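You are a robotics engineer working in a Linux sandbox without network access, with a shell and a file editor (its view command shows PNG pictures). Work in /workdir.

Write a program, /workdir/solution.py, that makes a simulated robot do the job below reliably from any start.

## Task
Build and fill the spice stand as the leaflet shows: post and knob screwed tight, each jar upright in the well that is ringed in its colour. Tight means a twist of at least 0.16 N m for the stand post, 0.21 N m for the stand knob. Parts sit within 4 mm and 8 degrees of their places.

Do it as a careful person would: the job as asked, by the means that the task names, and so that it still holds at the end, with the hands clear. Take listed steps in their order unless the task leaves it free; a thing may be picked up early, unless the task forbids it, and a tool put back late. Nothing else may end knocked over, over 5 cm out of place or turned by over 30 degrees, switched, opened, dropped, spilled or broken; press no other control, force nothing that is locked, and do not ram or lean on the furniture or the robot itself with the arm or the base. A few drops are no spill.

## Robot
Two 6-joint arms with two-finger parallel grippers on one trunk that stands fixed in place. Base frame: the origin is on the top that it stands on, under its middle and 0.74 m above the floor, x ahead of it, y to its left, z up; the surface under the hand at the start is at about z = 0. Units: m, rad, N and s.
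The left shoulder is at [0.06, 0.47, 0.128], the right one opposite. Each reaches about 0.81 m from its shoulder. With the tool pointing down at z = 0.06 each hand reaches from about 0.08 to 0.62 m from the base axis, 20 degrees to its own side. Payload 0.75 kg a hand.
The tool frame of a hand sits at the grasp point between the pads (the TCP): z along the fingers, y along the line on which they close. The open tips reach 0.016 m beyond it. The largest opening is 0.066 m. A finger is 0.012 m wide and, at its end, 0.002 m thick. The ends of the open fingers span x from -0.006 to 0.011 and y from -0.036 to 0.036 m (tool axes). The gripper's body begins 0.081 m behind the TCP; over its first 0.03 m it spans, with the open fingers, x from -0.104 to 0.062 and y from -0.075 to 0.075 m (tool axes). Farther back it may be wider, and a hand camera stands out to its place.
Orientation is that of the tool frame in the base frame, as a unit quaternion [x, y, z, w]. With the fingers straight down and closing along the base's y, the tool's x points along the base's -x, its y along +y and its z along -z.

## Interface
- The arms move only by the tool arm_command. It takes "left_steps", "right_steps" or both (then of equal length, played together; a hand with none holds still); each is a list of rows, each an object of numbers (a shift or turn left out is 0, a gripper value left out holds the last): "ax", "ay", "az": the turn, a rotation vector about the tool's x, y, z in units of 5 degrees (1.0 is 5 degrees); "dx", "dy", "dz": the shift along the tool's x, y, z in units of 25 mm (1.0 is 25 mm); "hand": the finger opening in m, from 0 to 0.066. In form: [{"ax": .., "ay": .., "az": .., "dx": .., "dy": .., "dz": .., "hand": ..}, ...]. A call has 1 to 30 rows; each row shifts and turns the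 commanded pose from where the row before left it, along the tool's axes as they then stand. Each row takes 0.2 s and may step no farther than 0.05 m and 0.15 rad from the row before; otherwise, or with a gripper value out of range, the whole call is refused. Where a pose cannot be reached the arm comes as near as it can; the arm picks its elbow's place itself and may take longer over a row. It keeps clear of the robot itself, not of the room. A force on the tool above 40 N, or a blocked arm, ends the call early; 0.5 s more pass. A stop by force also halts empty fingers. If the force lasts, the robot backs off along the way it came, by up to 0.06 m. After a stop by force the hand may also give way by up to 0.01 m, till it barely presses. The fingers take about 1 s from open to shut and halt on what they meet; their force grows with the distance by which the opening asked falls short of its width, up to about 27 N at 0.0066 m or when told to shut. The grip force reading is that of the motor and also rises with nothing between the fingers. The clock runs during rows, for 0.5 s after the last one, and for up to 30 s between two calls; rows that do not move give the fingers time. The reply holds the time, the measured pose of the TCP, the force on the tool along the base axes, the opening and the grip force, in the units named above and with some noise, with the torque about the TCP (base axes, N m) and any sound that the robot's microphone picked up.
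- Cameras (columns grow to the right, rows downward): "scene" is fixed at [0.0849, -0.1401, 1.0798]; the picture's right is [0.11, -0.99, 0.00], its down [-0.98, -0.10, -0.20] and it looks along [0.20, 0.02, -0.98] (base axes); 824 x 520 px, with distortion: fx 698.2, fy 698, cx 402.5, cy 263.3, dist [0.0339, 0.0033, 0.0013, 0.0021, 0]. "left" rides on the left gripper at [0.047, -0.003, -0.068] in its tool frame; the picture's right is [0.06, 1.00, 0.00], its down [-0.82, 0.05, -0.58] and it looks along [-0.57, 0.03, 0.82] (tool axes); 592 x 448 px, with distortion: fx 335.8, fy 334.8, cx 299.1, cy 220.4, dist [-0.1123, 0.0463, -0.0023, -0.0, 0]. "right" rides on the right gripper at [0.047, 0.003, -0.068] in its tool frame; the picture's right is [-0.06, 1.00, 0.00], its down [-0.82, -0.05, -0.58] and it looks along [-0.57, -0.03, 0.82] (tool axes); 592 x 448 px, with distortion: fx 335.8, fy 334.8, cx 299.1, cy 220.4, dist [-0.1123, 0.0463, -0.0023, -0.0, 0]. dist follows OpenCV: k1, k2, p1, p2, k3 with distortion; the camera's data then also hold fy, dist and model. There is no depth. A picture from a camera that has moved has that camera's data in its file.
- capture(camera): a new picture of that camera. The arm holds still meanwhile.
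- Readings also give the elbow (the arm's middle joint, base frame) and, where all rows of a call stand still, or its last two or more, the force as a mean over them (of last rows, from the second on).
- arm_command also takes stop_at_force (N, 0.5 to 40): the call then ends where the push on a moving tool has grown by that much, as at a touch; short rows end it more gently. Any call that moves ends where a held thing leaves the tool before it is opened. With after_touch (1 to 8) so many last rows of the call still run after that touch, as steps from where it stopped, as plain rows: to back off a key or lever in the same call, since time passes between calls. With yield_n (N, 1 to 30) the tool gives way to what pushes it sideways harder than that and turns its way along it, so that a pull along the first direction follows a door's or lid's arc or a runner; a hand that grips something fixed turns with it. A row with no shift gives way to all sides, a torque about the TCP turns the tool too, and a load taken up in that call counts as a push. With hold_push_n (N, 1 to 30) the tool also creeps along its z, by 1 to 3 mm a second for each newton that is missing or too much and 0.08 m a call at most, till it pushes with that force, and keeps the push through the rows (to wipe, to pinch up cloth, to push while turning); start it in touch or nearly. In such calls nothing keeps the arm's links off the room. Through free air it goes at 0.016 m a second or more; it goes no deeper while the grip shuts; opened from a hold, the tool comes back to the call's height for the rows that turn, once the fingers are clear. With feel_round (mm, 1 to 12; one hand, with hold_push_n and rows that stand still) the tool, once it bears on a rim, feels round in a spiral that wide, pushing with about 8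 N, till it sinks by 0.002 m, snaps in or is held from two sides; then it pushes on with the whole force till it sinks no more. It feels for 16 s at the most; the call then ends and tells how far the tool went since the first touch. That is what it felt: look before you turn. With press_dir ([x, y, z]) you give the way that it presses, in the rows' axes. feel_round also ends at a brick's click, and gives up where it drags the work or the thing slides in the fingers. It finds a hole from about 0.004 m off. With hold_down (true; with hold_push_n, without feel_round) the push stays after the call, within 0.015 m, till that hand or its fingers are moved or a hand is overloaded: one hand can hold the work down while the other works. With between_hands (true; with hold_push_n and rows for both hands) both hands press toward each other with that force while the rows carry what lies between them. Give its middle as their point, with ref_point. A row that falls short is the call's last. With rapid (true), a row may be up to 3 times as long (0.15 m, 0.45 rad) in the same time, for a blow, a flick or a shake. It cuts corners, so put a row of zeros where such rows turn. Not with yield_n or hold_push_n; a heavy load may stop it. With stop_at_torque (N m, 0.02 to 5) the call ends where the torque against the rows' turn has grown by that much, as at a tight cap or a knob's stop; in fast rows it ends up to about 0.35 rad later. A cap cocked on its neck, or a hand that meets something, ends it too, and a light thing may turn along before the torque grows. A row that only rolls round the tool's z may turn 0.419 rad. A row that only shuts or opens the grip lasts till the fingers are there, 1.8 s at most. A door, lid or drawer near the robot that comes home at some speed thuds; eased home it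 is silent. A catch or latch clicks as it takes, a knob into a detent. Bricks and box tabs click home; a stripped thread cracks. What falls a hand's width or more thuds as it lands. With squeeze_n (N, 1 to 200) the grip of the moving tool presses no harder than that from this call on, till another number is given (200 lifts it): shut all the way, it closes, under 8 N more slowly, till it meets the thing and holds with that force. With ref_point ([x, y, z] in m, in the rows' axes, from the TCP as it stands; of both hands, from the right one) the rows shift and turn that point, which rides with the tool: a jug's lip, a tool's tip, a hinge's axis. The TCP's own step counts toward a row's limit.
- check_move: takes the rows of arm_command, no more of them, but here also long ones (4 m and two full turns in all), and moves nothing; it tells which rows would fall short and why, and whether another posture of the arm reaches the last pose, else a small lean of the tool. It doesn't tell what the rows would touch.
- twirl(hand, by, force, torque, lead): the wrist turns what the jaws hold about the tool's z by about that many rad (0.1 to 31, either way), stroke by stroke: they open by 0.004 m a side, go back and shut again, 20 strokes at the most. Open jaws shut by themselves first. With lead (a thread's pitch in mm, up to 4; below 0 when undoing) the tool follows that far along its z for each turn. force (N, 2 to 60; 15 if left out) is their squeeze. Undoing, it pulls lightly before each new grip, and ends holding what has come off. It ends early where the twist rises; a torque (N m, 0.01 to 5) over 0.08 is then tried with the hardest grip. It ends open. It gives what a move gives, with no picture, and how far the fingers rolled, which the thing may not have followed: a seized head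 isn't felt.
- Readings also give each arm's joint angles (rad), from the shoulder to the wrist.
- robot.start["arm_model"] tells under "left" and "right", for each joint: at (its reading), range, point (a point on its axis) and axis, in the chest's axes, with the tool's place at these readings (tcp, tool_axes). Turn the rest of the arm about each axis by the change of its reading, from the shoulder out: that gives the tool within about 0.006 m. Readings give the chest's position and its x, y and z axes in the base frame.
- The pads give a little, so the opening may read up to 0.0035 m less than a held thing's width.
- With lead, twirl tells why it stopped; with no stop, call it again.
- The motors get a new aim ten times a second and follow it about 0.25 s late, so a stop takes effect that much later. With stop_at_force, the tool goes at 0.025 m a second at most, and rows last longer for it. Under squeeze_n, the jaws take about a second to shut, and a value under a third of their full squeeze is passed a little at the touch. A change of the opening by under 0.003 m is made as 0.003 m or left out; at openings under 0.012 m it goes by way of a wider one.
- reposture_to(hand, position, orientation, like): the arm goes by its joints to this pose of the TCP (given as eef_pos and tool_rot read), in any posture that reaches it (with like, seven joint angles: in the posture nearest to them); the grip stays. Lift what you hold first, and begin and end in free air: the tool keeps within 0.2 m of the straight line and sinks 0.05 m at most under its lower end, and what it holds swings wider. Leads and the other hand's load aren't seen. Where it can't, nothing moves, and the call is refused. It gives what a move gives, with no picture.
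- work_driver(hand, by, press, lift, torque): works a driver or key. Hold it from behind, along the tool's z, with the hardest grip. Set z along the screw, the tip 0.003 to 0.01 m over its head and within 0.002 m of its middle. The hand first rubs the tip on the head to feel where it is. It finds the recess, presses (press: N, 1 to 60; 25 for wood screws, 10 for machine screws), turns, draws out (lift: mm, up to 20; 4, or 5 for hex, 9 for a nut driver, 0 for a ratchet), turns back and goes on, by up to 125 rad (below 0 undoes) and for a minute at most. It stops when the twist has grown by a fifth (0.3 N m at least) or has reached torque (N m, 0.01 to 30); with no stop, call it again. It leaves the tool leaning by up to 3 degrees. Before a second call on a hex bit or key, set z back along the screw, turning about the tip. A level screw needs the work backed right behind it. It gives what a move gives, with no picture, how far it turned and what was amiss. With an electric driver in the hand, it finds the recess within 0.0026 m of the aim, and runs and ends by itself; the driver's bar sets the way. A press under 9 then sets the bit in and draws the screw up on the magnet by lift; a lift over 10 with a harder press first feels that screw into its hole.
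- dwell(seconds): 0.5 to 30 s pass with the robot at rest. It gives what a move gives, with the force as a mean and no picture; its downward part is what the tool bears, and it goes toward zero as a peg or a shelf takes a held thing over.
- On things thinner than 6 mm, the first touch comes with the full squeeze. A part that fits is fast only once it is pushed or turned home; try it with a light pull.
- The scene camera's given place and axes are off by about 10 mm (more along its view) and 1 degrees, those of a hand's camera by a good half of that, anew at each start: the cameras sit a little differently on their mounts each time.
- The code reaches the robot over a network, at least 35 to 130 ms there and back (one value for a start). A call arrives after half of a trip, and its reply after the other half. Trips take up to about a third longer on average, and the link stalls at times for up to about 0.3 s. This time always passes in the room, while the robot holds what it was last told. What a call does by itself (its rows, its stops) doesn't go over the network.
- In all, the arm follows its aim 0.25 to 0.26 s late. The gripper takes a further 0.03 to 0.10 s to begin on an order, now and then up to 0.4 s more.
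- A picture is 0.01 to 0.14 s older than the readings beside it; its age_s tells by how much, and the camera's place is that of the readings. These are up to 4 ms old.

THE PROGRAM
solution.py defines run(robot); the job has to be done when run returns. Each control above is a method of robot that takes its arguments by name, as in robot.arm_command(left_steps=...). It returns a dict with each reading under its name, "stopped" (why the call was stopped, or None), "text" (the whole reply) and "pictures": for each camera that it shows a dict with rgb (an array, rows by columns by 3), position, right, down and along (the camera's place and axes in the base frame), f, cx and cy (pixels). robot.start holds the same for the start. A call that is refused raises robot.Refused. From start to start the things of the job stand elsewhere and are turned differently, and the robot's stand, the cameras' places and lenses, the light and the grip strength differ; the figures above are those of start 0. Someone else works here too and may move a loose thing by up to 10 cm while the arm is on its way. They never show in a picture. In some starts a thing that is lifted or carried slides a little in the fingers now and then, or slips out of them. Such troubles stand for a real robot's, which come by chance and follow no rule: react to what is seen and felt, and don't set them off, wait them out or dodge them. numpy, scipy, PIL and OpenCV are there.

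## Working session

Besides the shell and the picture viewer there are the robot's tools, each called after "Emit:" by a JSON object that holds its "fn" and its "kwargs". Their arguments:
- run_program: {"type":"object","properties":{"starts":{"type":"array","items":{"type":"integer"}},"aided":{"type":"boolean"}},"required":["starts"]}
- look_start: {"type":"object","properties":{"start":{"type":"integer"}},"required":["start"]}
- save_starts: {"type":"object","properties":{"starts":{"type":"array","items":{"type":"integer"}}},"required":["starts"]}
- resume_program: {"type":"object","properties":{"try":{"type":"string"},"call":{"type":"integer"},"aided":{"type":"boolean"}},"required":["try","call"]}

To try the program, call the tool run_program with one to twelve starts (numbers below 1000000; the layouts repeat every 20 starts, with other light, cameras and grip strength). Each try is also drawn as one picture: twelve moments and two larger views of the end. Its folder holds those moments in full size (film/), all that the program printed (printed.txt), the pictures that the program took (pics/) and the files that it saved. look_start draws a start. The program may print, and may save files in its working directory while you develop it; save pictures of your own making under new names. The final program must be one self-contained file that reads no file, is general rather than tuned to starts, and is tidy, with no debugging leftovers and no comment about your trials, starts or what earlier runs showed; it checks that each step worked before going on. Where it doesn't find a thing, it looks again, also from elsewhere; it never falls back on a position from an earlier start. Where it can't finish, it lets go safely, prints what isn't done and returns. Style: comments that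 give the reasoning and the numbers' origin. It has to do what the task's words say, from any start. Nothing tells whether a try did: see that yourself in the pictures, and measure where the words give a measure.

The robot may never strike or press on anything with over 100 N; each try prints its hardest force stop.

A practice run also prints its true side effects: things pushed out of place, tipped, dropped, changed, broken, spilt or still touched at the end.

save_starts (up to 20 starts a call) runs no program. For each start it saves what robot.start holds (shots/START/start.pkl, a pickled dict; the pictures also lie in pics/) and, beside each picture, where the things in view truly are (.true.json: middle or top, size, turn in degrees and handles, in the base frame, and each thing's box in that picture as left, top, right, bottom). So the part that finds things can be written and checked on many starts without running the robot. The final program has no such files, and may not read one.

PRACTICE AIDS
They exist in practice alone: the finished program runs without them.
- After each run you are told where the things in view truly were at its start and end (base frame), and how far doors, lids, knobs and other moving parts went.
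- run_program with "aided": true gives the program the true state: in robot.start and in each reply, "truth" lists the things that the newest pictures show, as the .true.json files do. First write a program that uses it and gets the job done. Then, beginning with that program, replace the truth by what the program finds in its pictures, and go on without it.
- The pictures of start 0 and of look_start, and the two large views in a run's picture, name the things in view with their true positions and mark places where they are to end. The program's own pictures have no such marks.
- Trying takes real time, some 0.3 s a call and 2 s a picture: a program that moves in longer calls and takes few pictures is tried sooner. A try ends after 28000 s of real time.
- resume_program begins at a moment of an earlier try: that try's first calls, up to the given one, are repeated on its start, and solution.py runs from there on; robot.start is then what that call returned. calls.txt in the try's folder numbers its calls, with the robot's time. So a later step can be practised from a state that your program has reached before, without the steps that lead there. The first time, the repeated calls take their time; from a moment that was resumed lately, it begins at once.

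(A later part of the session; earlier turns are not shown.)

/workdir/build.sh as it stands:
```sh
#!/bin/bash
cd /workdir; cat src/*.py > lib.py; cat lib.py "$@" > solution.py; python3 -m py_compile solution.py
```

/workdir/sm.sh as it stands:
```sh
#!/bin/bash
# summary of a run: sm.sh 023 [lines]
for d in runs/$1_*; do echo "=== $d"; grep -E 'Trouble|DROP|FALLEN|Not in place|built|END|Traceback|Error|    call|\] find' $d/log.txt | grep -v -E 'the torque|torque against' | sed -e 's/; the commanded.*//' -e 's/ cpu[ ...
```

```bash
cd /workdir; cat src/i_job.py
```

```text
# ---------------------------------------------------------------------------------------------
# The job

class Job:
    SHOULDERS = {"left": (0.06, 0.47, 0.128), "right": (0.06, -0.47, 0.128)}
    # In N m as the wrist reads it: half over the least that counts as tight, to allow for the
    # joint's friction; and the most that it reads on a free thread (0.04, with 0.025 of noise).
    TWIST, RUNNING = {POST: 0.24, KNOB: 0.315}, 0.11
    # How far over its seat a screwed part comes to rest on its thread.
    THREAD = {POST: 0.0055, KNOB: 0.008}
    # The hand's aim sinks by this much for a stroke. The arm's give turns that into a push of
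    # 2 N per mm, which keeps the stand on the table; a harder one lets the knob drag the tier.
    PRESS = {POST: 0.0045, KNOB: 0.002}

    def __init__(self, robot):
        self.robot, self.room = robot, Room(self.SHOULDERS.values())
        self.places = self.room.places
        self.arms = [Arm(robot, side, Linkage(at), self.room)
                     for side, at in self.SHOULDERS.items()]
        self.lookout = Lookout(self.room, self.arms)
        self.placing = {part: placing_grips(part) for part in SEATS}
        self.carrying = {part: carrying_grips(part) for part in SEATS}
        self.came_from = None  # Where the part in hand was taken.
        self.relayed, self.troubled = set(), False
        self.tries, self.failures = collections.Counter(), collections.Counter()

    def seat(self, part):
        plate, place, _ = SEATS[part]
        return self.places[plate] @ place

    def posture(self, arm, part, T, *how):
        tool, _ = best_posture(arm, part, T, *how)
        if tool is None:
            raise Trouble(f"the {arm.side} hand has no room for the {part.name}")
        return tool

    # Taking and leaving

    def see(self, arm, part, others=()):
        """Measure a part and others from where the hand is; all must be where they were."""
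        self.lookout.unsure.add(part)
        self.lookout.review(arm.look(), {part, *others})
        if self.lookout.unsure:
            raise Trouble("not where expected: " + names(self.lookout.unsure))

    def centre(self, arm, part, grip):
        """With the open fingers round a part, put them right by what the camera shows."""
        within = 0.0012 if part in self.TWIST else 0.002
        for _ in range(4):
            self.see(arm, part)
            T = min(holding_poses(arm, part, self.places[part], grip.in_hand),
                    key=lambda T: np.linalg.norm(T - arm.tool()))
            if apart(T, arm.tool()) < 1.2 * within and abs((T - arm.tool())[2, 3]) < 0.004:
                return
            if arm.sweep(arm.linkage.joints(T), arm.q()) > 0.05:
                raise Trouble(f"the {part.name} doesn't lie between the fingers as expected")
            arm.settle(T, within)

    def approach(self, arm, part, grip):
        """Look at a part from close by, then lower the open fingers round it."""
        def tool():
            return self.posture(arm, part, self.places[part], grip.in_hand, grip.wide, 0.02)

        grip.cost += 0.002  # If this goes wrong, the next try may do better with another grip.
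        arm.grip_used = grip
        arm.grip(grip.wide)
        T = tool()
        back = T @ shift(z=-0.075)
        arm.travel(back if arm.clearance(arm.linkage.joints(back)) > 0.01 else arm.above(T, 0.06))
        self.see(arm, part, self.lookout.loose_parts(self.places[part], 0.2))
        T = tool()
        arm.travel(arm.above(T, 0.05))
        if arm.slide(T, stop_at_force=25):
            raise Trouble(f"the hand met something on its way down to the {part.name}")
        self.centre(arm, part, grip)

    def pick(self, arm, part, grip):
        self.approach(arm, part, grip)
        arm.grip(0.0)
        self.came_from = self.places.pop(part)
        arm.held, arm.in_hand = part, inverse(arm.tool()) @ self.came_from
        self.check_hold(arm)
        arm.rise(0.05)
        self.check_hold(arm)

    def check_hold(self, arm):
        if not arm.holds(arm.grip_used):
            raise Trouble(f"the fingers stand {arm.gap * 1000:.0f} mm apart: "
                          f"they don't hold the {arm.held.name}")

    def let_go(self, arm, T):
        """Open the fingers and rise; the part is then expected at T."""
        part = arm.held
        arm.grip(arm.grip_used.narrow)
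        arm.held = None
        self.room.put(part, T)
        self.lookout.unsure.add(part)
        arm.rise(0.04)

    # Putting in place

    def sight(self, arm, watcher):
        """The held part's offset from its seat, and the seat, from one picture by the watcher."""
        plate, place, _ = SEATS[arm.held]
        view = self.lookout.look(watcher)
        if watcher is not arm:
            view.tool = arm.tool()
        self.check_hold(arm)
        self.lookout.measure_held(arm, view)
        fit, shown = self.lookout.near(view, plate, 0.008)
        if fit:
            self.room.put(plate, fit.pose)
        elif shown > 0.2:
            self.lookout.unsure.add(plate)
            raise Trouble(f"the {plate.name} is not where it was")
        seat = (fit.pose if fit else self.places[plate]) @ place
        return inverse(seat) @ view.tool @ arm.in_hand, seat

    def seating(self, arm, seat):
        """The tool's pose with the held part in its seat."""
        part = arm.held
        return self.posture(arm, part, seat, arm.in_hand, arm.grip_used.narrow, hover(part),
                            wiggle(part))

    def align(self, arm, watcher):
        """Bring the held part over its stud or well. Gives the last sighting."""
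        part, height = arm.held, hover(arm.held)
        # The chamfers catch 2 mm on a stud and 3.5 mm in a well; each move errs by 0.8 mm.
        within = 0.0013 if part in JARS.values() else 0.0008
        for attempt in range(7):
            off, seat = self.sight(arm, watcher)
            if (np.hypot(*off[:2, 3]) < within + 0.00015 * attempt
                    and abs(off[2, 3] - height) < 0.004 and lean(off) < 2 * DEG):
                return off, seat
            T = self.seating(arm, seat)
            if off[2, 3] < height - 0.004:
                arm.rise(height + 0.008 - off[2, 3])
            arm.slide(shift(z=height) @ T)
            arm.settle(shift(z=height) @ T, within, arm.in_hand[:3, 3])
        raise Trouble(f"the {part.name} can't be brought over its place")

    def ease(self, arm, off, seat, height):
        """Move the held part from this offset down to a height over its seat, and most of the
        way to its middle; a jar is twisted to and fro meanwhile."""
        by, T = seat[:3, :3] @ (height * UP - off[:3, 3] * (0.7, 0.7, 1)), arm.aimed()
        arm.slide(*(shift(*by * (1, 1, share)) @ twisted(T, arm.in_hand, 0, way * wiggle(arm.held))
                    for share, way in ((0.55, 0), (0.7, 1), (0.9, -1), (1, 0))), stop_at_force=25)

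    def lower(self, arm, watcher, rest):
        """Carry the held part to its stud or well and lower it till it rests this far over its
        seat. Gives its pose there."""
        part, entry = arm.held, SEATS[arm.held][2]
        arm.travel(arm.above(self.seating(arm, self.seat(part)), hover(part) + 0.025))
        for _ in range(4):
            off, seat = self.align(arm, watcher)
            # Till the part is past the bevels the steps are short, so that it is hardly pressed.
            goal = entry - (0.009 if wiggle(part) else 0.006)
            for _ in range(5):
                before = off[2, 3]
                self.ease(arm, off, seat, goal)
                off, seat = self.sight(arm, watcher)
                if off[2, 3] < rest + 0.003:
                    return seat @ off
                if off[2, 3] > min(entry - 0.0018, before - 0.001):
                    break
                goal = rest - 0.002 if off[2, 3] < entry - 0.005 else off[2, 3] - 0.004
            arm.rise(hover(part) + 0.01 - off[2, 3])
        raise Trouble(f"the {part.name} doesn't go down into its place")

    def misfit(self, part, off):
        """What is amiss with a part at this offset from its seat, or None. The task allows 4 mm
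        and 8 degrees; the rest is left for the error of the measurement."""
        turn = np.linalg.norm(to_vector(off)[3:]) if isinstance(part, Plate) else lean(off)
        distance = np.linalg.norm(apply(off, part.middle) - part.middle)
        if distance > 0.003 or turn > 5 * DEG:
            return f"the {part.name} is {distance * 1000:.0f} mm and {turn / DEG:.0f} degrees off"
        return None

    def check_seat(self, view, part):
        """Count a part to the stand if this picture shows it in its place."""
        plate, place, _ = SEATS[part]
        on, fit = self.lookout.near(view, plate, 0.008)[0], self.lookout.near(view, part, 0.006)[0]
        if not fit:
            raise Trouble(f"the {part.name} is not seen in its place")
        amiss = self.misfit(part, inverse((on.pose if on else self.places[plate]) @ place) @ fit.pose)
        if amiss:
            self.room.put(part, fit.pose)
            raise Trouble(amiss)
        self.accept(part)

    def accept(self, part):
        self.places[part] = self.seat(part)
        self.room.stand.add(part)
        self.lookout.unsure.discard(part)

    def stroke(self, arm, part):
        """Turn the gripped part as far as the wrist goes; tells whether it has become tight."""
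        arm.slide(shift(z=-self.PRESS[part]) @ arm.aimed())
        easy = hard = 0
        for _ in range(60):
            left = arm.ROLL - arm.command[5]
            if left < 0.04:
                return False
            # The twist grows over the last radian of the thread; that is felt out in small steps.
            if easy < 4:
                arm.roll(0.04)
                twist = -arm.reply[arm.side + "_ft_torque"][2] * arm.tool()[2, 2]
                easy = easy + 1 if twist < self.RUNNING else 0
                hard += twist > self.TWIST[part]
                if hard == 5 or twist > self.TWIST[part] + 0.1:
                    return True
            else:
                arm.roll(left, 0.19, stop_at_torque=0.08)
                easy = 0
        raise Trouble(f"the {part.name} turns stiffly but doesn't get tight")

    def tighten(self, arm, part, grip):
        """Screw down the part that stands on its stud between the fingers. The post takes four
        turns and the knob six."""
        for _ in range(10):
            arm.grip(0.0)
            tight = arm.holds(grip) and self.stroke(arm, part)
            arm.grip(grip.wide)
            if tight:
                arm.rise(0.03)
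                return self.check_seat(arm.look(), part)
            arm.roll(-arm.ROLL - arm.command[5])
            self.lookout.review(arm.look(), [SEATS[part][0]])
            self.centre(arm, part, grip)
        raise Trouble(f"the {part.name} doesn't get tight")

    def post_watcher(self, arm):
        """The held tier fills its own hand's picture, so the other hand watches from the side."""
        watcher = next(other for other in self.arms if other is not arm)
        target = self.places[FOOT][:3, 3] + 0.09 * UP
        for view in self.lookout.views_of(target, 0.36, 46, self.room.stand, [watcher]):
            fit, _ = self.lookout.near(view, FOOT)
            if fit:
                self.room.put(FOOT, fit.pose)
                return watcher
        self.lookout.unsure.add(FOOT)
        raise Trouble(f"the {watcher.side} hand can't watch the post")

    # Setting down elsewhere

    def put_aside(self, arm, spot):
        part = arm.held

        def tool():
            return self.posture(arm, part, spot, arm.in_hand, arm.grip_used.narrow, 0.03)

        arm.travel(arm.above(tool(), 0.04))
        with contextlib.suppress(Trouble):  # The last measurement will do for setting it down.
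            self.lookout.measure_held(arm, arm.look())
        self.check_hold(arm)
        T = tool()
        arm.slide(shift(z=0.012) @ T)
        arm.settle(shift(z=0.012) @ T, 0.004)
        arm.slide(shift(z=-0.002) @ T, stop_at_force=25)
        self.let_go(arm, spot)
        self.see(arm, part)

    def spare_spots(self, part, radius, views):
        """Places with a flat, bare surface this far round them: those that a picture shows in
        one tint, away from all that is recorded but this part."""
        spots = grid((0.16, 0.45), (-0.4, 0.4), 0.01) + 0.002 * UP
        rings = np.vstack([r * circle(16) for r in np.array([0.3, 0.7, 1]) * (radius + 0.014)])
        bare = np.zeros(len(spots), bool)
        for view in views:
            tints = tint(view.colours(view.pixels(spots[:, None] + rings)))
            bare |= abs(tints - tints.mean(axis=1, keepdims=True)).max(axis=(1, 2)) < 0.035
        room = self.room.clearance(spots[:, None] + 0.015 * UP, -1, [part]) - radius
        spots = spots[bare & (room > 0.025)]
        # Those that both arms reach best come first.
        spots = spots[np.argsort(np.max([np.linalg.norm(spots - arm.linkage.shoulder, axis=1)
                                         for arm in self.arms], axis=0))]
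        while len(spots):
            yield spots[0]
            spots = spots[np.linalg.norm(spots - spots[0], axis=1) > 0.03]

    def stops(self, part, views):
        """Spare poses for a part: those where it stands, and those where it lies."""
        standing = [resting(part, spot) for spot in self.spare_spots(part, part.radius, views)]
        if isinstance(part, Plate):
            return standing, []
        spots = self.spare_spots(part, max(part.radius, part.height / 2 - 0.005), views)
        return standing, [resting(part, spot, heading * DEG) for spot in spots
                          for heading in range(0, 360, 45)]

    def onward(self, part, T):
        """The best next move for a part at this pose: to its place if it stands, else upright."""
        self.room.hands.clear()  # The other hand will be out of the way.
        grips, goal = self.placing[part], self.seat(part)
        if lean(T) > 45 * DEG:
            grips, goal = self.carrying[part], resting(part, T[:3, 3] * (1, 1, 0) + 0.002 * UP)
        return best_move(part, takes(self.arms, part, T, grips), goal)

    def relay(self, part, stops, better_than, onward=True):
        """Set a part down at one of these poses, if that move and the one onward are rated
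        better than this. Tells whether it did."""
        self.room.hands.clear()
        ways = takes(self.arms, part, self.places[part], self.carrying[part])
        ways, found = [way for way in ways if way.rating > better_than], []
        for stop in stops:
            move = best_move(part, ways, stop)
            if move.rating > better_than:
                rating = min(move.rating, self.onward(part, stop).rating if onward else 1)
                found += [(rating, move, stop)] if rating > better_than else []
            if len(found) == 6:
                break
        if found:
            _, move, stop = max(found, key=lambda f: f[0])
            self.lookout.make_way(move.arm)
            self.pick(move.arm, part, move.grip)
            self.put_aside(move.arm, stop)
        return bool(found)

    def roll_out(self, part):
        """Roll a lying part away from what it lies against; tells whether there was a way."""
        def room(T):
            return self.room.clearance(apply(T, part.skin), -1, [part])

        self.room.hands.clear()
        T = self.places[part]
        for _, arm, grip in takes(self.arms, part, T, raking_grips(part)):
            tool, _ = best_posture(arm, part, T, grip.in_hand, grip.wide, 0.05)
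            push = shift(*-0.018 * np.sign(grip.in_hand[1, 3]) * unit(tool[:3, 1] * (1, 1, 0)))
            if (room(push @ T) > room(T) + 0.003
                    and best_posture(arm, part, push @ T, grip.in_hand, grip.wide, 0.05)[1] > -1):
                self.lookout.make_way(arm)
                self.approach(arm, part, grip)
                arm.slide(push @ arm.aimed(), stop_at_force=25)
                self.room.put(part, push @ self.places[part])
                self.lookout.unsure.add(part)
                arm.rise(0.05)
                return True
        return False

    def make_room(self, part, views):
        """Move away a loose part that may hinder this one; tells whether there was one."""
        def distance(T):
            return min(apart(T, self.places[part]), apart(T, self.seat(part)))

        others = set(self.places) - self.room.stand - {part}
        for other in sorted(others, key=lambda other: distance(self.places[other])):
            if distance(self.places[other]) < 0.11:
                stops = [T for T in itertools.chain(*self.stops(other, views)) if distance(T) > 0.11]
                if self.relay(other, stops, 0.0, onward=False):
                    return True
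        return False

    def detour(self, part):
        """Bring a part that can't go straight to its place a step nearer to it. Moves with a few
        mm to spare come first: a closer look may shift the record by that much."""
        views, fallen = self.lookout.table_views(), lean(self.places[part]) > 45 * DEG
        standing, lying = self.stops(part, views)
        lying = lying if fallen else []
        if not (self.relay(part, standing, 0.003) or self.relay(part, lying, 0.005)
                or self.relay(part, lying, 0.001) or fallen and self.roll_out(part)
                or self.relay(part, standing + lying, NO_MOVE.rating)
                or self.make_room(part, views)):
            self.lookout.unsure.add(part)
            raise Trouble(f"there is no way to bring the {part.name} to its place")

    # The order of work

    def install(self, part):
        """Take a part a step on toward its place, from wherever it is."""
        self.lookout.make_sure()
        off = inverse(self.seat(part)) @ self.places[part]
        if part not in self.TWIST and not self.misfit(part, off):
            return self.accept(part)
        rating, arm, grip = self.onward(part, self.places[part]) if lean(off) < 45 * DEG else NO_MOVE
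        if not arm:
            return self.detour(part)
        # With less than 9 mm to spare, a way in two moves may be the safer one for a jar.
        if rating < 0.009 and part in JARS.values() and part not in self.relayed:
            self.relayed.add(part)
            if self.relay(part, self.stops(part, self.lookout.table_views())[0], rating + 0.003):
                return None
        self.lookout.make_way(arm)
        if (part in self.TWIST and np.hypot(*off[:2, 3]) < 0.004 and lean(off) < 5 * DEG
                and abs(off[2, 3]) < self.THREAD[part] + 0.003):
            self.approach(arm, part, grip)
            return self.tighten(arm, part, grip)
        watcher = self.post_watcher(arm) if part is TIER else arm
        self.pick(arm, part, grip)
        if part in self.TWIST:
            self.room.put(part, self.lower(arm, watcher, self.THREAD[part]))
            arm.held = None
            return self.tighten(arm, part, grip)
        self.lower(arm, watcher, 0.0)
        self.let_go(arm, self.seat(part))
        return self.check_seat(self.lookout.look(watcher), part)

    def recover(self):
        """After a trouble: get the hands clear and empty, and doubt what may have been hit."""
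        for arm in self.arms:
            arm.read(self.robot.dwell(seconds=0.5))
            if arm.held and not arm.holds(arm.grip_used):
                part, arm.held = arm.held, None
                T = arm.tool() @ arm.in_hand
                self.lookout.lose(part, apply(T, part.middle))
                self.lookout.unsure.update(self.lookout.loose_parts(T, 0.15), [self.room.top()])
            if arm.shut and not arm.held:
                arm.grip(arm.grip_used.narrow)
            if arm.clearance(arm.q()) < arm.MARGIN:
                arm.rise(0.05)
        for arm in self.arms:
            if arm.held:
                self.free_hand(arm)

    def free_hand(self, arm):
        """Set the held part back where it stood, or else on a spare place."""
        def stops():
            if not lean(self.came_from):
                yield self.came_from
            yield from itertools.chain(*self.stops(part, self.lookout.table_views()))

        part = arm.held
        for stop in stops():
            self.lookout.make_way(arm)
            if best_posture(arm, part, stop, arm.in_hand, arm.grip_used.narrow, 0.03)[1] > -1:
                return self.put_aside(arm, stop)
        raise Trouble(f"there is no place to set the {part.name} down")

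    def attempt(self, step, *arguments):
        """Try a step, after clearing up the last trouble; tells whether it went well."""
        try:
            if self.troubled:
                self.recover()
                self.troubled = False
            step(*arguments)
        except (Trouble, self.robot.Refused) as trouble:
            print("Trouble:", trouble)
            self.troubled = True
        return not self.troubled

    def next_part(self):
        """The next part in the leaflet's order. Wells far from the jars' side are filled first,
        and a jar that gives trouble waits till the others have made room."""
        for step in STEPS:
            left = [part for part in step if part not in self.room.stand]
            if left:
                return min(left, key=lambda part: (self.failures[part] // 3, self.seat(part)[1, 3]))
        return None

    def work(self):
        ready = any(self.attempt(self.lookout.prepare) for _ in range(4))
        while ready and self.next_part() and self.tries[self.next_part()] < 16:
            part = self.next_part()
            self.tries[part] += 1
            self.failures[part] += not self.attempt(self.install, part)
        any(self.attempt(self.lookout.make_way) for _ in range(4))
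        undone = set(SEATS) - self.room.stand
        print("Not in place: " + names(undone) if undone else "The stand is built and filled.")


def run(robot):
    Job(robot).work()
```

```bash
cd /workdir; ./build.sh spy.py; ls runs | tail -5; df -h . | tail -1
```

```text
023_start119
024_start106
024_start113
024_start115
024_start119
/dev/vda        252G  4.8G   77G   6% /
```

Emit:
{"fn": "run_program", "kwargs": {"starts": [120,121,122,123,124,125,126,127], "aided": true}}

```text
start 120: the program ran to its end; ended at 1206 s after 710 calls; force stops 0; side effects: none; picture: runs/025_start120/film.png
truly, at the start (base frame, m): spice stand foot middle [0.332, -0.112, 0.022], turned -86.0 degrees; spice tier middle [0.34, -0.457, 0.014], turned -69.0 degrees; green oregano jar middle [0.322, 0.128, 0.042], turned -6.0 degrees; white sea salt jar middle [0.247, 0.2, 0.042], turned 1.0 degrees; red paprika jar middle [0.397, 0.056, 0.042], turned 8.0 degrees; blue thyme jar middle [0.322, 0.272, 0.042], turned 15.0 degrees; yellow mustard jar middle [0.397, 0.2, 0.042], turned -6.0 degrees; brown cumin jar middle [0.247, 0.056, 0.042], turned 1.0 degrees; orange cayenne jar middle [0.247, 0.272, 0.042], turned 8.0 degrees; purple sage jar middle [0.322, 0.056, 0.042], turned 15.0 degrees; black allspice jar middle [0.247, 0.128, 0.042], turned -6.0 degrees; teal parsley jar middle [0.397, 0.272, 0.042], turned 1.0 degrees; pink ginger jar middle [0.322, 0.2, 0.042], turned 8.0 degrees; stand post middle [0.404, -0.321, 0.074], turned -94.0 degrees; stand knob middle [0.294, -0.314, 0.023], turned -94.0 degrees; pale blue jar tray middle [0.322, 0.164, 0.006], turned -90.0 degrees
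truly, at the end (base frame, m): spice stand foot middle [0.33, -0.113, 0.022], turned -85.0 degrees; spice tier middle [0.33, -0.113, 0.143], turned -88.0 degrees; green oregano jar middle [0.336, -0.178, 0.048], turned -50.0 degrees; white sea salt jar middle [0.391, -0.14, 0.048], turned 2.0 degrees; blue thyme jar middle [0.324, -0.048, 0.048], turned -43.0 degrees; yellow mustard jar middle [0.271, -0.086, 0.048], turned -110.0 degrees; brown cumin jar middle [0.276, -0.15, 0.048], turned -117.0 degrees; orange cayenne jar middle [0.388, -0.11, 0.176], turned -67.0 degrees; purple sage jar middle [0.347, -0.059, 0.176], turned -60.0 degrees; black allspice jar middle [0.282, -0.081, 0.176], turned -20.0 degrees; teal parsley jar middle [0.286, -0.148, 0.176], turned -117.0 degrees; pink ginger jar middle [0.349, -0.165, 0.176], turned -51.0 degrees; stand knob middle [0.33, -0.113, 0.172], turned -98.0 degrees; cream parts tray middle [0.342, -0.417, 0.01], turned -94.0 degrees; pale blue jar tray middle [0.322, 0.164, 0.006], turned -90.0 degrees

start 121: the program ran to its end; ended at 1272 s after 752 calls; force stops 0; side effects: none; picture: runs/025_start121/film.png
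truly, at the start (base frame, m): spice stand foot middle [0.332, -0.112, 0.022], turned -86.0 degrees; spice tier middle [0.335, -0.466, 0.014], turned -58.0 degrees; green oregano jar middle [0.33, 0.132, 0.042], turned -7.0 degrees; white sea salt jar middle [0.256, 0.206, 0.042], turned 0.0 degrees; red paprika jar middle [0.404, 0.059, 0.042], turned 7.0 degrees; blue thyme jar middle [0.333, 0.276, 0.042], turned 14.0 degrees; yellow mustard jar middle [0.406, 0.203, 0.042], turned -7.0 degrees; brown cumin jar middle [0.254, 0.062, 0.042], turned 0.0 degrees; orange cayenne jar middle [0.258, 0.278, 0.042], turned 7.0 degrees; purple sage jar middle [0.329, 0.06, 0.042], turned 14.0 degrees; black allspice jar middle [0.255, 0.134, 0.042], turned -7.0 degrees; teal parsley jar middle [0.408, 0.275, 0.042], turned 0.0 degrees; pink ginger jar middle [0.331, 0.204, 0.042], turned 7.0 degrees; stand post middle [0.373, -0.32, 0.074], turned -83.0 degrees; stand knob middle [0.264, -0.333, 0.023], turned -83.0 degrees; spice leaflet middle [0.603, -0.09, 0.133], turned -89.0 degrees
truly, at the end (base frame, m): spice stand foot middle [0.331, -0.112, 0.022], turned -86.0 degrees; spice tier middle [0.33, -0.113, 0.143], turned -87.0 degrees; green oregano jar middle [0.337, -0.178, 0.048], turned -96.0 degrees; white sea salt jar middle [0.392, -0.141, 0.048], turned 15.0 degrees; yellow mustard jar middle [0.272, -0.084, 0.048], turned 23.0 degrees; orange cayenne jar middle [0.387, -0.109, 0.176], turned -82.0 degrees; purple sage jar middle [0.345, -0.057, 0.176], turned -60.0 degrees; black allspice jar middle [0.282, -0.082, 0.176], turned -21.0 degrees; teal parsley jar middle [0.287, -0.148, 0.176], turned -74.0 degrees; pink ginger jar middle [0.35, -0.165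, 0.176], turned -22.0 degrees; stand knob middle [0.331, -0.112, 0.172], turned -118.0 degrees; cream parts tray middle [0.331, -0.426, 0.01], turned -83.0 degrees; pale blue jar tray middle [0.331, 0.168, 0.006], turned -91.0 degrees

start 122: the program ran to its end; ended at 1300 s after 820 calls; force stops 0; side effects: none; picture: runs/025_start122/film.png
truly, at the start (base frame, m): spice stand foot middle [0.332, -0.112, 0.022], turned -86.0 degrees; spice tier middle [0.335, -0.447, 0.014], turned -56.0 degrees; green oregano jar middle [0.311, 0.172, 0.042], turned 3.0 degrees; white sea salt jar middle [0.226, 0.232, 0.042], turned 10.0 degrees; red paprika jar middle [0.396, 0.112, 0.042], turned 17.0 degrees; blue thyme jar middle [0.289, 0.315, 0.042], turned 24.0 degrees; yellow mustard jar middle [0.374, 0.255, 0.042], turned 3.0 degrees; brown cumin jar middle [0.247, 0.09, 0.042], turned 10.0 degrees; orange cayenne jar middle [0.215, 0.303, 0.042], turned 17.0 degrees; purple sage jar middle [0.322, 0.101, 0.042], turned 24.0 degrees; black allspice jar middle [0.237, 0.161, 0.042], turned 3.0 degrees; teal parsley jar middle [0.363, 0.326, 0.042], turned 10.0 degrees; pink ginger jar middle [0.3, 0.243, 0.042], turned 17.0 degrees; stand post middle [0.368, -0.3, 0.074], turned -81.0 degrees; stand knob middle [0.259, -0.317, 0.023], turned -81.0 degrees; pale blue jar tray middle [0.305, 0.208, 0.006], turned -81.0 degrees
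truly, at the end (base frame, m): spice stand foot middle [0.326, -0.113, 0.022], turned -83.0 degrees; spice tier middle [0.326, -0.113, 0.143], turned -83.0 degrees; green oregano jar middle [0.335, -0.177, 0.048], turned -23.0 degrees; white sea salt jar middle [0.386, -0.138, 0.048], turned 46.0 degrees; blue thyme jar middle [0.318, -0.049, 0.048], turned -32.0 degrees; yellow mustard jar middle [0.266, -0.089, 0.048], turned -99.0 degrees; brown cumin jar middle [0.275, -0.152, 0.048], turned -46.0 degrees; orange cayenne jar middle [0.384, -0.106, 0.176], turned 14.0 degrees; purple sage jar middle [0.337, -0.058, 0.176], turned -5.0 degrees; black allspice jar middle [0.277, -0.087, 0.176], turned 3.0 degrees; teal parsley jar middle [0.285, -0.151, 0.176], turned -79.0 degrees; pink ginger jar middle [0.35, -0.164, 0.176], turned -43.0 degrees; stand knob middle [0.326, -0.113, 0.172], turned -83.0 degrees; cream parts tray middle [0.329, -0.407, 0.01], turned -81.0 degrees; pale blue jar tray middle [0.305, 0.208, 0.006], turned -81.0 degrees

start 123: the program ran to its end; ended at 1243 s after 768 calls; force stops 0; side effects: none; picture: runs/025_start123/film.png
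truly, at the start (base frame, m): spice stand foot middle [0.332, -0.062, 0.022], turned -86.0 degrees; spice tier middle [0.333, -0.392, 0.014], turned -69.0 degrees; green oregano jar middle [0.333, 0.2, 0.042], turned 0.0 degrees; white sea salt jar middle [0.251, 0.264, 0.042], turned 7.0 degrees; red paprika jar middle [0.416, 0.137, 0.042], turned 14.0 degrees; blue thyme jar middle [0.317, 0.343, 0.042], turned 21.0 degrees; yellow mustard jar middle [0.4, 0.28, 0.042], turned 0.0 degrees; brown cumin jar middle [0.267, 0.121, 0.042], turned 7.0 degrees; orange cayenne jar middle [0.243, 0.335, 0.042], turned 14.0 degrees; purple sage jar middle [0.341, 0.129, 0.042], turned 21.0 degrees; black allspice jar middle [0.259, 0.192, 0.042], turned 0.0 degrees; teal parsley jar middle [0.392, 0.352, 0.042], turned 7.0 degrees; pink ginger jar middle [0.325, 0.272, 0.042], turned 14.0 degrees; stand post middle [0.399, -0.256, 0.074], turned -94.0 degrees; stand knob middle [0.289, -0.248, 0.023], turned -94.0 degrees; spice leaflet middle [0.603, -0.047, 0.133], turned -86.0 degrees
truly, at the end (base frame, m): spice stand foot middle [0.332, -0.062, 0.022], turned -86.0 degrees; spice tier middle [0.331, -0.063, 0.143], turned -92.0 degrees; blue thyme jar middle [0.328, 0.002, 0.048], turned -39.0 degrees; yellow mustard jar middle [0.273, -0.034, 0.048], turned -15.0 degrees; brown cumin jar middle [0.278, -0.098, 0.048], turned -37.0 degrees; orange cayenne jar middle [0.389, -0.066, 0.176], turned 29.0 degrees; purple sage jar middle [0.351, -0.01, 0.176], turned -23.0 degrees; black allspice jar middle [0.287, -0.028, 0.176], turned -20.0 degrees; teal parsley jar middle [0.285, -0.095, 0.176], turned -82.0 degrees; pink ginger jar middle [0.347, -0.118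, 0.176], turned -136.0 degrees; stand knob middle [0.332, -0.062, 0.172], turned -101.0 degrees; cream parts tray middle [0.336, -0.352, 0.01], turned -94.0 degrees; pale blue jar tray middle [0.329, 0.236, 0.006], turned -84.0 degrees

start 124: the program ran to its end; ended at 1338 s after 807 calls; force stops 0; side effects: none; picture: runs/025_start124/film.png
truly, at the start (base frame, m): spice stand foot middle [0.332, -0.062, 0.022], turned -86.0 degrees; spice tier middle [0.33, -0.396, 0.014], turned -63.0 degrees; green oregano jar middle [0.34, 0.226, 0.042], turned -4.0 degrees; white sea salt jar middle [0.262, 0.295, 0.042], turned 3.0 degrees; red paprika jar middle [0.418, 0.158, 0.042], turned 10.0 degrees; blue thyme jar middle [0.334, 0.37, 0.042], turned 17.0 degrees; yellow mustard jar middle [0.412, 0.302, 0.042], turned -4.0 degrees; brown cumin jar middle [0.268, 0.151, 0.042], turned 3.0 degrees; orange cayenne jar middle [0.259, 0.367, 0.042], turned 10.0 degrees; purple sage jar middle [0.343, 0.154, 0.042], turned 17.0 degrees; black allspice jar middle [0.265, 0.223, 0.042], turned -4.0 degrees; teal parsley jar middle [0.409, 0.373, 0.042], turned 3.0 degrees; pink ginger jar middle [0.337, 0.298, 0.042], turned 10.0 degrees; stand post middle [0.38, -0.254, 0.074], turned -88.0 degrees; stand knob middle [0.27, -0.258, 0.023], turned -88.0 degrees; pale blue jar tray middle [0.338, 0.262, 0.006], turned -88.0 degrees
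truly, at the end (base frame, m): spice stand foot middle [0.333, -0.063, 0.022], turned -87.0 degrees; spice tier middle [0.333, -0.062, 0.143], turned -90.0 degrees; blue thyme jar middle [0.33, 0.001, 0.048], turned -58.0 degrees; yellow mustard jar middle [0.274, -0.034, 0.048], turned -20.0 degrees; brown cumin jar middle [0.277, -0.099, 0.048], turned -43.0 degrees; orange cayenne jar middle [0.39, -0.062, 0.176], turned -154.0 degrees; purple sage jar middle [0.351, -0.009, 0.176], turned -12.0 degrees; black allspice jar middle [0.287, -0.03, 0.176], turned -15.0 degrees; teal parsley jar middle [0.288, -0.097, 0.176], turned -42.0 degrees; pink ginger jar middle [0.352, -0.116, 0.176], turned 161.0 degrees; stand knob middle [0.333, -0.063, 0.172], turned -109.0 degrees; cream parts tray middle [0.328, -0.356, 0.01], turned -88.0 degrees; pale blue jar tray middle [0.338, 0.262, 0.006], turned -88.0 degrees

start 125: the program ran to its end; ended at 1410 s after 797 calls; force stops 0; side effects: none; picture: runs/025_start125/film.png
truly, at the start (base frame, m): spice stand foot middle [0.332, -0.112, 0.022], turned -86.0 degrees; spice tier middle [0.333, -0.449, 0.014], turned -70.0 degrees; green oregano jar middle [0.33, 0.139, 0.042], turned -4.0 degrees; white sea salt jar middle [0.253, 0.209, 0.042], turned 3.0 degrees; red paprika jar middle [0.408, 0.07, 0.042], turned 10.0 degrees; blue thyme jar middle [0.325, 0.283, 0.042], turned 17.0 degrees; yellow mustard jar middle [0.403, 0.214, 0.042], turned -4.0 degrees; brown cumin jar middle [0.258, 0.065, 0.042], turned 3.0 degrees; orange cayenne jar middle [0.25, 0.281, 0.042], turned 10.0 degrees; purple sage jar middle [0.333, 0.067, 0.042], turned 17.0 degrees; black allspice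 jar middle [0.255, 0.137, 0.042], turned -4.0 degrees; teal parsley jar middle [0.4, 0.286, 0.042], turned 3.0 degrees; pink ginger jar middle [0.328, 0.211, 0.042], turned 10.0 degrees; stand post middle [0.399, -0.314, 0.074], turned -95.0 degrees; stand knob middle [0.29, -0.305, 0.023], turned -95.0 degrees; spice leaflet middle [0.604, -0.095, 0.133], turned -86.0 degrees
truly, at the end (base frame, m): spice stand foot middle [0.329, -0.112, 0.022], turned -85.0 degrees; spice tier middle [0.329, -0.112, 0.143], turned -89.0 degrees; green oregano jar middle [0.336, -0.177, 0.048], turned -32.0 degrees; white sea salt jar middle [0.389, -0.139, 0.048], turned 70.0 degrees; yellow mustard jar middle [0.27, -0.086, 0.048], turned 27.0 degrees; brown cumin jar middle [0.277, -0.151, 0.048], turned -24.0 degrees; orange cayenne jar middle [0.387, -0.11, 0.176], turned -50.0 degrees; purple sage jar middle [0.346, -0.057, 0.176], turned -58.0 degrees; black allspice jar middle [0.282, -0.08, 0.176], turned -20.0 degrees; teal parsley jar middle [0.284, -0.145, 0.176], turned -72.0 degrees; pink ginger jar middle [0.349, -0.165, 0.176], turned -20.0 degrees; stand knob middle [0.329, -0.112, 0.172], turned -102.0 degrees; cream parts tray middle [0.336, -0.409, 0.01], turned -95.0 degrees; pale blue jar tray middle [0.329, 0.175, 0.006], turned -88.0 degrees

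start 126: the program ran to its end; ended at 1290 s after 758 calls; force stops 0; side effects: none; picture: runs/025_start126/film.png
truly, at the start (base frame, m): spice stand foot middle [0.332, -0.112, 0.022], turned -86.0 degrees; spice tier middle [0.333, -0.438, 0.014], turned -65.0 degrees; green oregano jar middle [0.311, 0.156, 0.042], turned 1.0 degrees; white sea salt jar middle [0.228, 0.219, 0.042], turned 8.0 degrees; red paprika jar middle [0.394, 0.093, 0.042], turned 15.0 degrees; blue thyme jar middle [0.294, 0.299, 0.042], turned 22.0 degrees; yellow mustard jar middle [0.377, 0.236, 0.042], turned 1.0 degrees; brown cumin jar middle [0.244, 0.076, 0.042], turned 8.0 degrees; orange cayenne jar middle [0.22, 0.291, 0.042], turned 15.0 degrees; purple sage jar middle [0.319, 0.085, 0.042], turned 22.0 degrees; black allspice jar middle [0.236, 0.147, 0.042], turned 1.0 degrees; teal parsley jar middle [0.369, 0.308, 0.042], turned 8.0 degrees; pink ginger jar middle [0.303, 0.228, 0.042], turned 15.0 degrees; stand post middle [0.389, -0.298, 0.074], turned -90.0 degrees; stand knob middle [0.279, -0.298, 0.023], turned -90.0 degrees; pale blue jar tray middle [0.307, 0.192, 0.006], turned -83.0 degrees
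truly, at the end (base frame, m): spice stand foot middle [0.332, -0.112, 0.022], turned -86.0 degrees; spice tier middle [0.332, -0.112, 0.143], turned -89.0 degrees; green oregano jar middle [0.336, -0.176, 0.048], turned -133.0 degrees; white sea salt jar middle [0.391, -0.14, 0.048], turned 8.0 degrees; red paprika jar middle [0.387, -0.076, 0.048], turned -75.0 degrees; blue thyme jar middle [0.328, -0.047, 0.048], turned -39.0 degrees; yellow mustard jar middle [0.272, -0.084, 0.048], turned 22.0 degrees; brown cumin jar middle [0.277, -0.148, 0.048], turned -36.0 degrees; orange cayenne jar middle [0.39, -0.11, 0.176], turned -75.0 degrees; purple sage jar middle [0.348, -0.056, 0.176], turned 97.0 degrees; black allspice jar middle [0.286, -0.08, 0.176], turned 1.0 degrees; teal parsley jar middle [0.288, -0.146, 0.176], turned -111.0 degrees; pink ginger jar middle [0.352, -0.164, 0.176], turned 29.0 degrees; stand post middle [0.332, -0.112, 0.098], turned -60.0 degrees; stand knob middle [0.332, -0.112, 0.172], turned -97.0 degrees; cream parts tray middle [0.333, -0.398, 0.01], turned -90.0 degrees

start 127: the program ran to its end; ended at 1331 s after 799 calls; force stops 0; side effects: none; picture: runs/025_start127/film.png
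truly, at the start (base frame, m): spice stand foot middle [0.332, -0.112, 0.022], turned -86.0 degrees; spice tier middle [0.338, -0.443, 0.014], turned -59.0 degrees; green oregano jar middle [0.334, 0.129, 0.042], turned -6.0 degrees; white sea salt jar middle [0.259, 0.201, 0.042], turned 1.0 degrees; red paprika jar middle [0.409, 0.057, 0.042], turned 8.0 degrees; blue thyme jar middle [0.334, 0.273, 0.042], turned 15.0 degrees; yellow mustard jar middle [0.409, 0.201, 0.042], turned -6.0 degrees; brown cumin jar middle [0.259, 0.057, 0.042], turned 1.0 degrees; orange cayenne jar middle [0.259, 0.273, 0.042], turned 8.0 degrees; purple sage jar middle [0.334, 0.057, 0.042], turned 15.0 degrees; black allspice jar middle [0.259, 0.129, 0.042], turned -6.0 degrees; teal parsley jar middle [0.409, 0.273, 0.042], turned 1.0 degrees; pink ginger jar middle [0.334, 0.201, 0.042], turned 8.0 degrees; stand post middle [0.377, -0.298, 0.074], turned -84.0 degrees; stand knob middle [0.268, -0.31, 0.023], turned -84.0 degrees; spice leaflet middle [0.603, -0.048, 0.133], turned -88.0 degrees
truly, at the end (base frame, m): spice stand foot middle [0.331, -0.112, 0.022], turned -86.0 degrees; spice tier middle [0.33, -0.111, 0.143], turned -87.0 degrees; green oregano jar middle [0.336, -0.177, 0.048], turned -109.0 degrees; white sea salt jar middle [0.389, -0.14, 0.048], turned 76.0 degrees; red paprika jar middle [0.385, -0.076, 0.048], turned -53.0 degrees; blue thyme jar middle [0.326, -0.047, 0.048], turned -44.0 degrees; yellow mustard jar middle [0.271, -0.084, 0.048], turned -109.0 degrees; brown cumin jar middle [0.277, -0.147, 0.048], turned -118.0 degrees; orange cayenne jar middle [0.388, -0.107, 0.176], turned -112.0 degrees; purple sage jar middle [0.346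, -0.056, 0.176], turned -104.0 degrees; black allspice jar middle [0.283, -0.081, 0.176], turned -4.0 degrees; teal parsley jar middle [0.287, -0.146, 0.176], turned -148.0 degrees; pink ginger jar middle [0.351, -0.163, 0.176], turned -96.0 degrees; stand post middle [0.331, -0.112, 0.098], turned -67.0 degrees; stand knob middle [0.331, -0.112, 0.172], turned -89.0 degrees; cream parts tray middle [0.334, -0.404, 0.01], turned -84.0 degrees
```

```bash
cd /workdir; ./sm.sh 025; cat runs/025_start123/printed.txt | head -20; ls runs/025_start123
```

```text
=== runs/025_start120
 1 Trouble: not where expected: purple jar
 1 [230 t405] find purple jar
 1 The stand is built and filled.
 1 END 710 1206.3 198 64.765603484
=== runs/025_start121
 1 Trouble: not where expected: brown jar
 1 The stand is built and filled.
 1 END 752 1272.4 201 65.671517736
=== runs/025_start122
 1 The stand is built and filled.
 1 END 820 1300.1 220 76.42027019
=== runs/025_start123
 1 call 709 arm_command t1146 ['stopped in row 8 (left hand): the held thing left the tool
 1 Trouble: the fingers stand 0 mm apart: they don't hold the black jar
 1 [718 t1162] find black jar
 1 The stand is built and filled.
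 1 END 768 1242.9 206 62.239346489
=== runs/025_start124
 1 [80 t171] find black jar
 1 [85 t184] find white jar
 1 Trouble: not where expected: black jar
 1 [756 t1250] find black jar
 1 The stand is built and filled.
 1 END 807 1337.8 224 73.412488498
=== runs/025_start125
 1 Trouble: not where expected: green jar
 1 [194 t358] find green jar
 1 call 255 arm_command t474 ['stopped in row 8 (right hand): the held thing left the tool
 1 Trouble: the fingers stand 0 mm apart: they don't hold the brown jar
 1 [265 t497] find brown jar
 1 The stand is built and filled.
 1 END 797 1409.7 215 80.331731735
=== runs/025_start126
 1 Trouble: not where expected: yellow jar
 1 [302 t534] find yellow jar
 1 The stand is built and filled.
 1 END 758 1289.9 206 77.075886185
=== runs/025_start127
 1 Trouble: the right arm found no clear way
 1 The stand is built and filled.
 1 END 799 1330.9 219 72.513652138
calls.txt
film
film.png
log.txt
pics
printed.txt
solution.py
views.pkl
```

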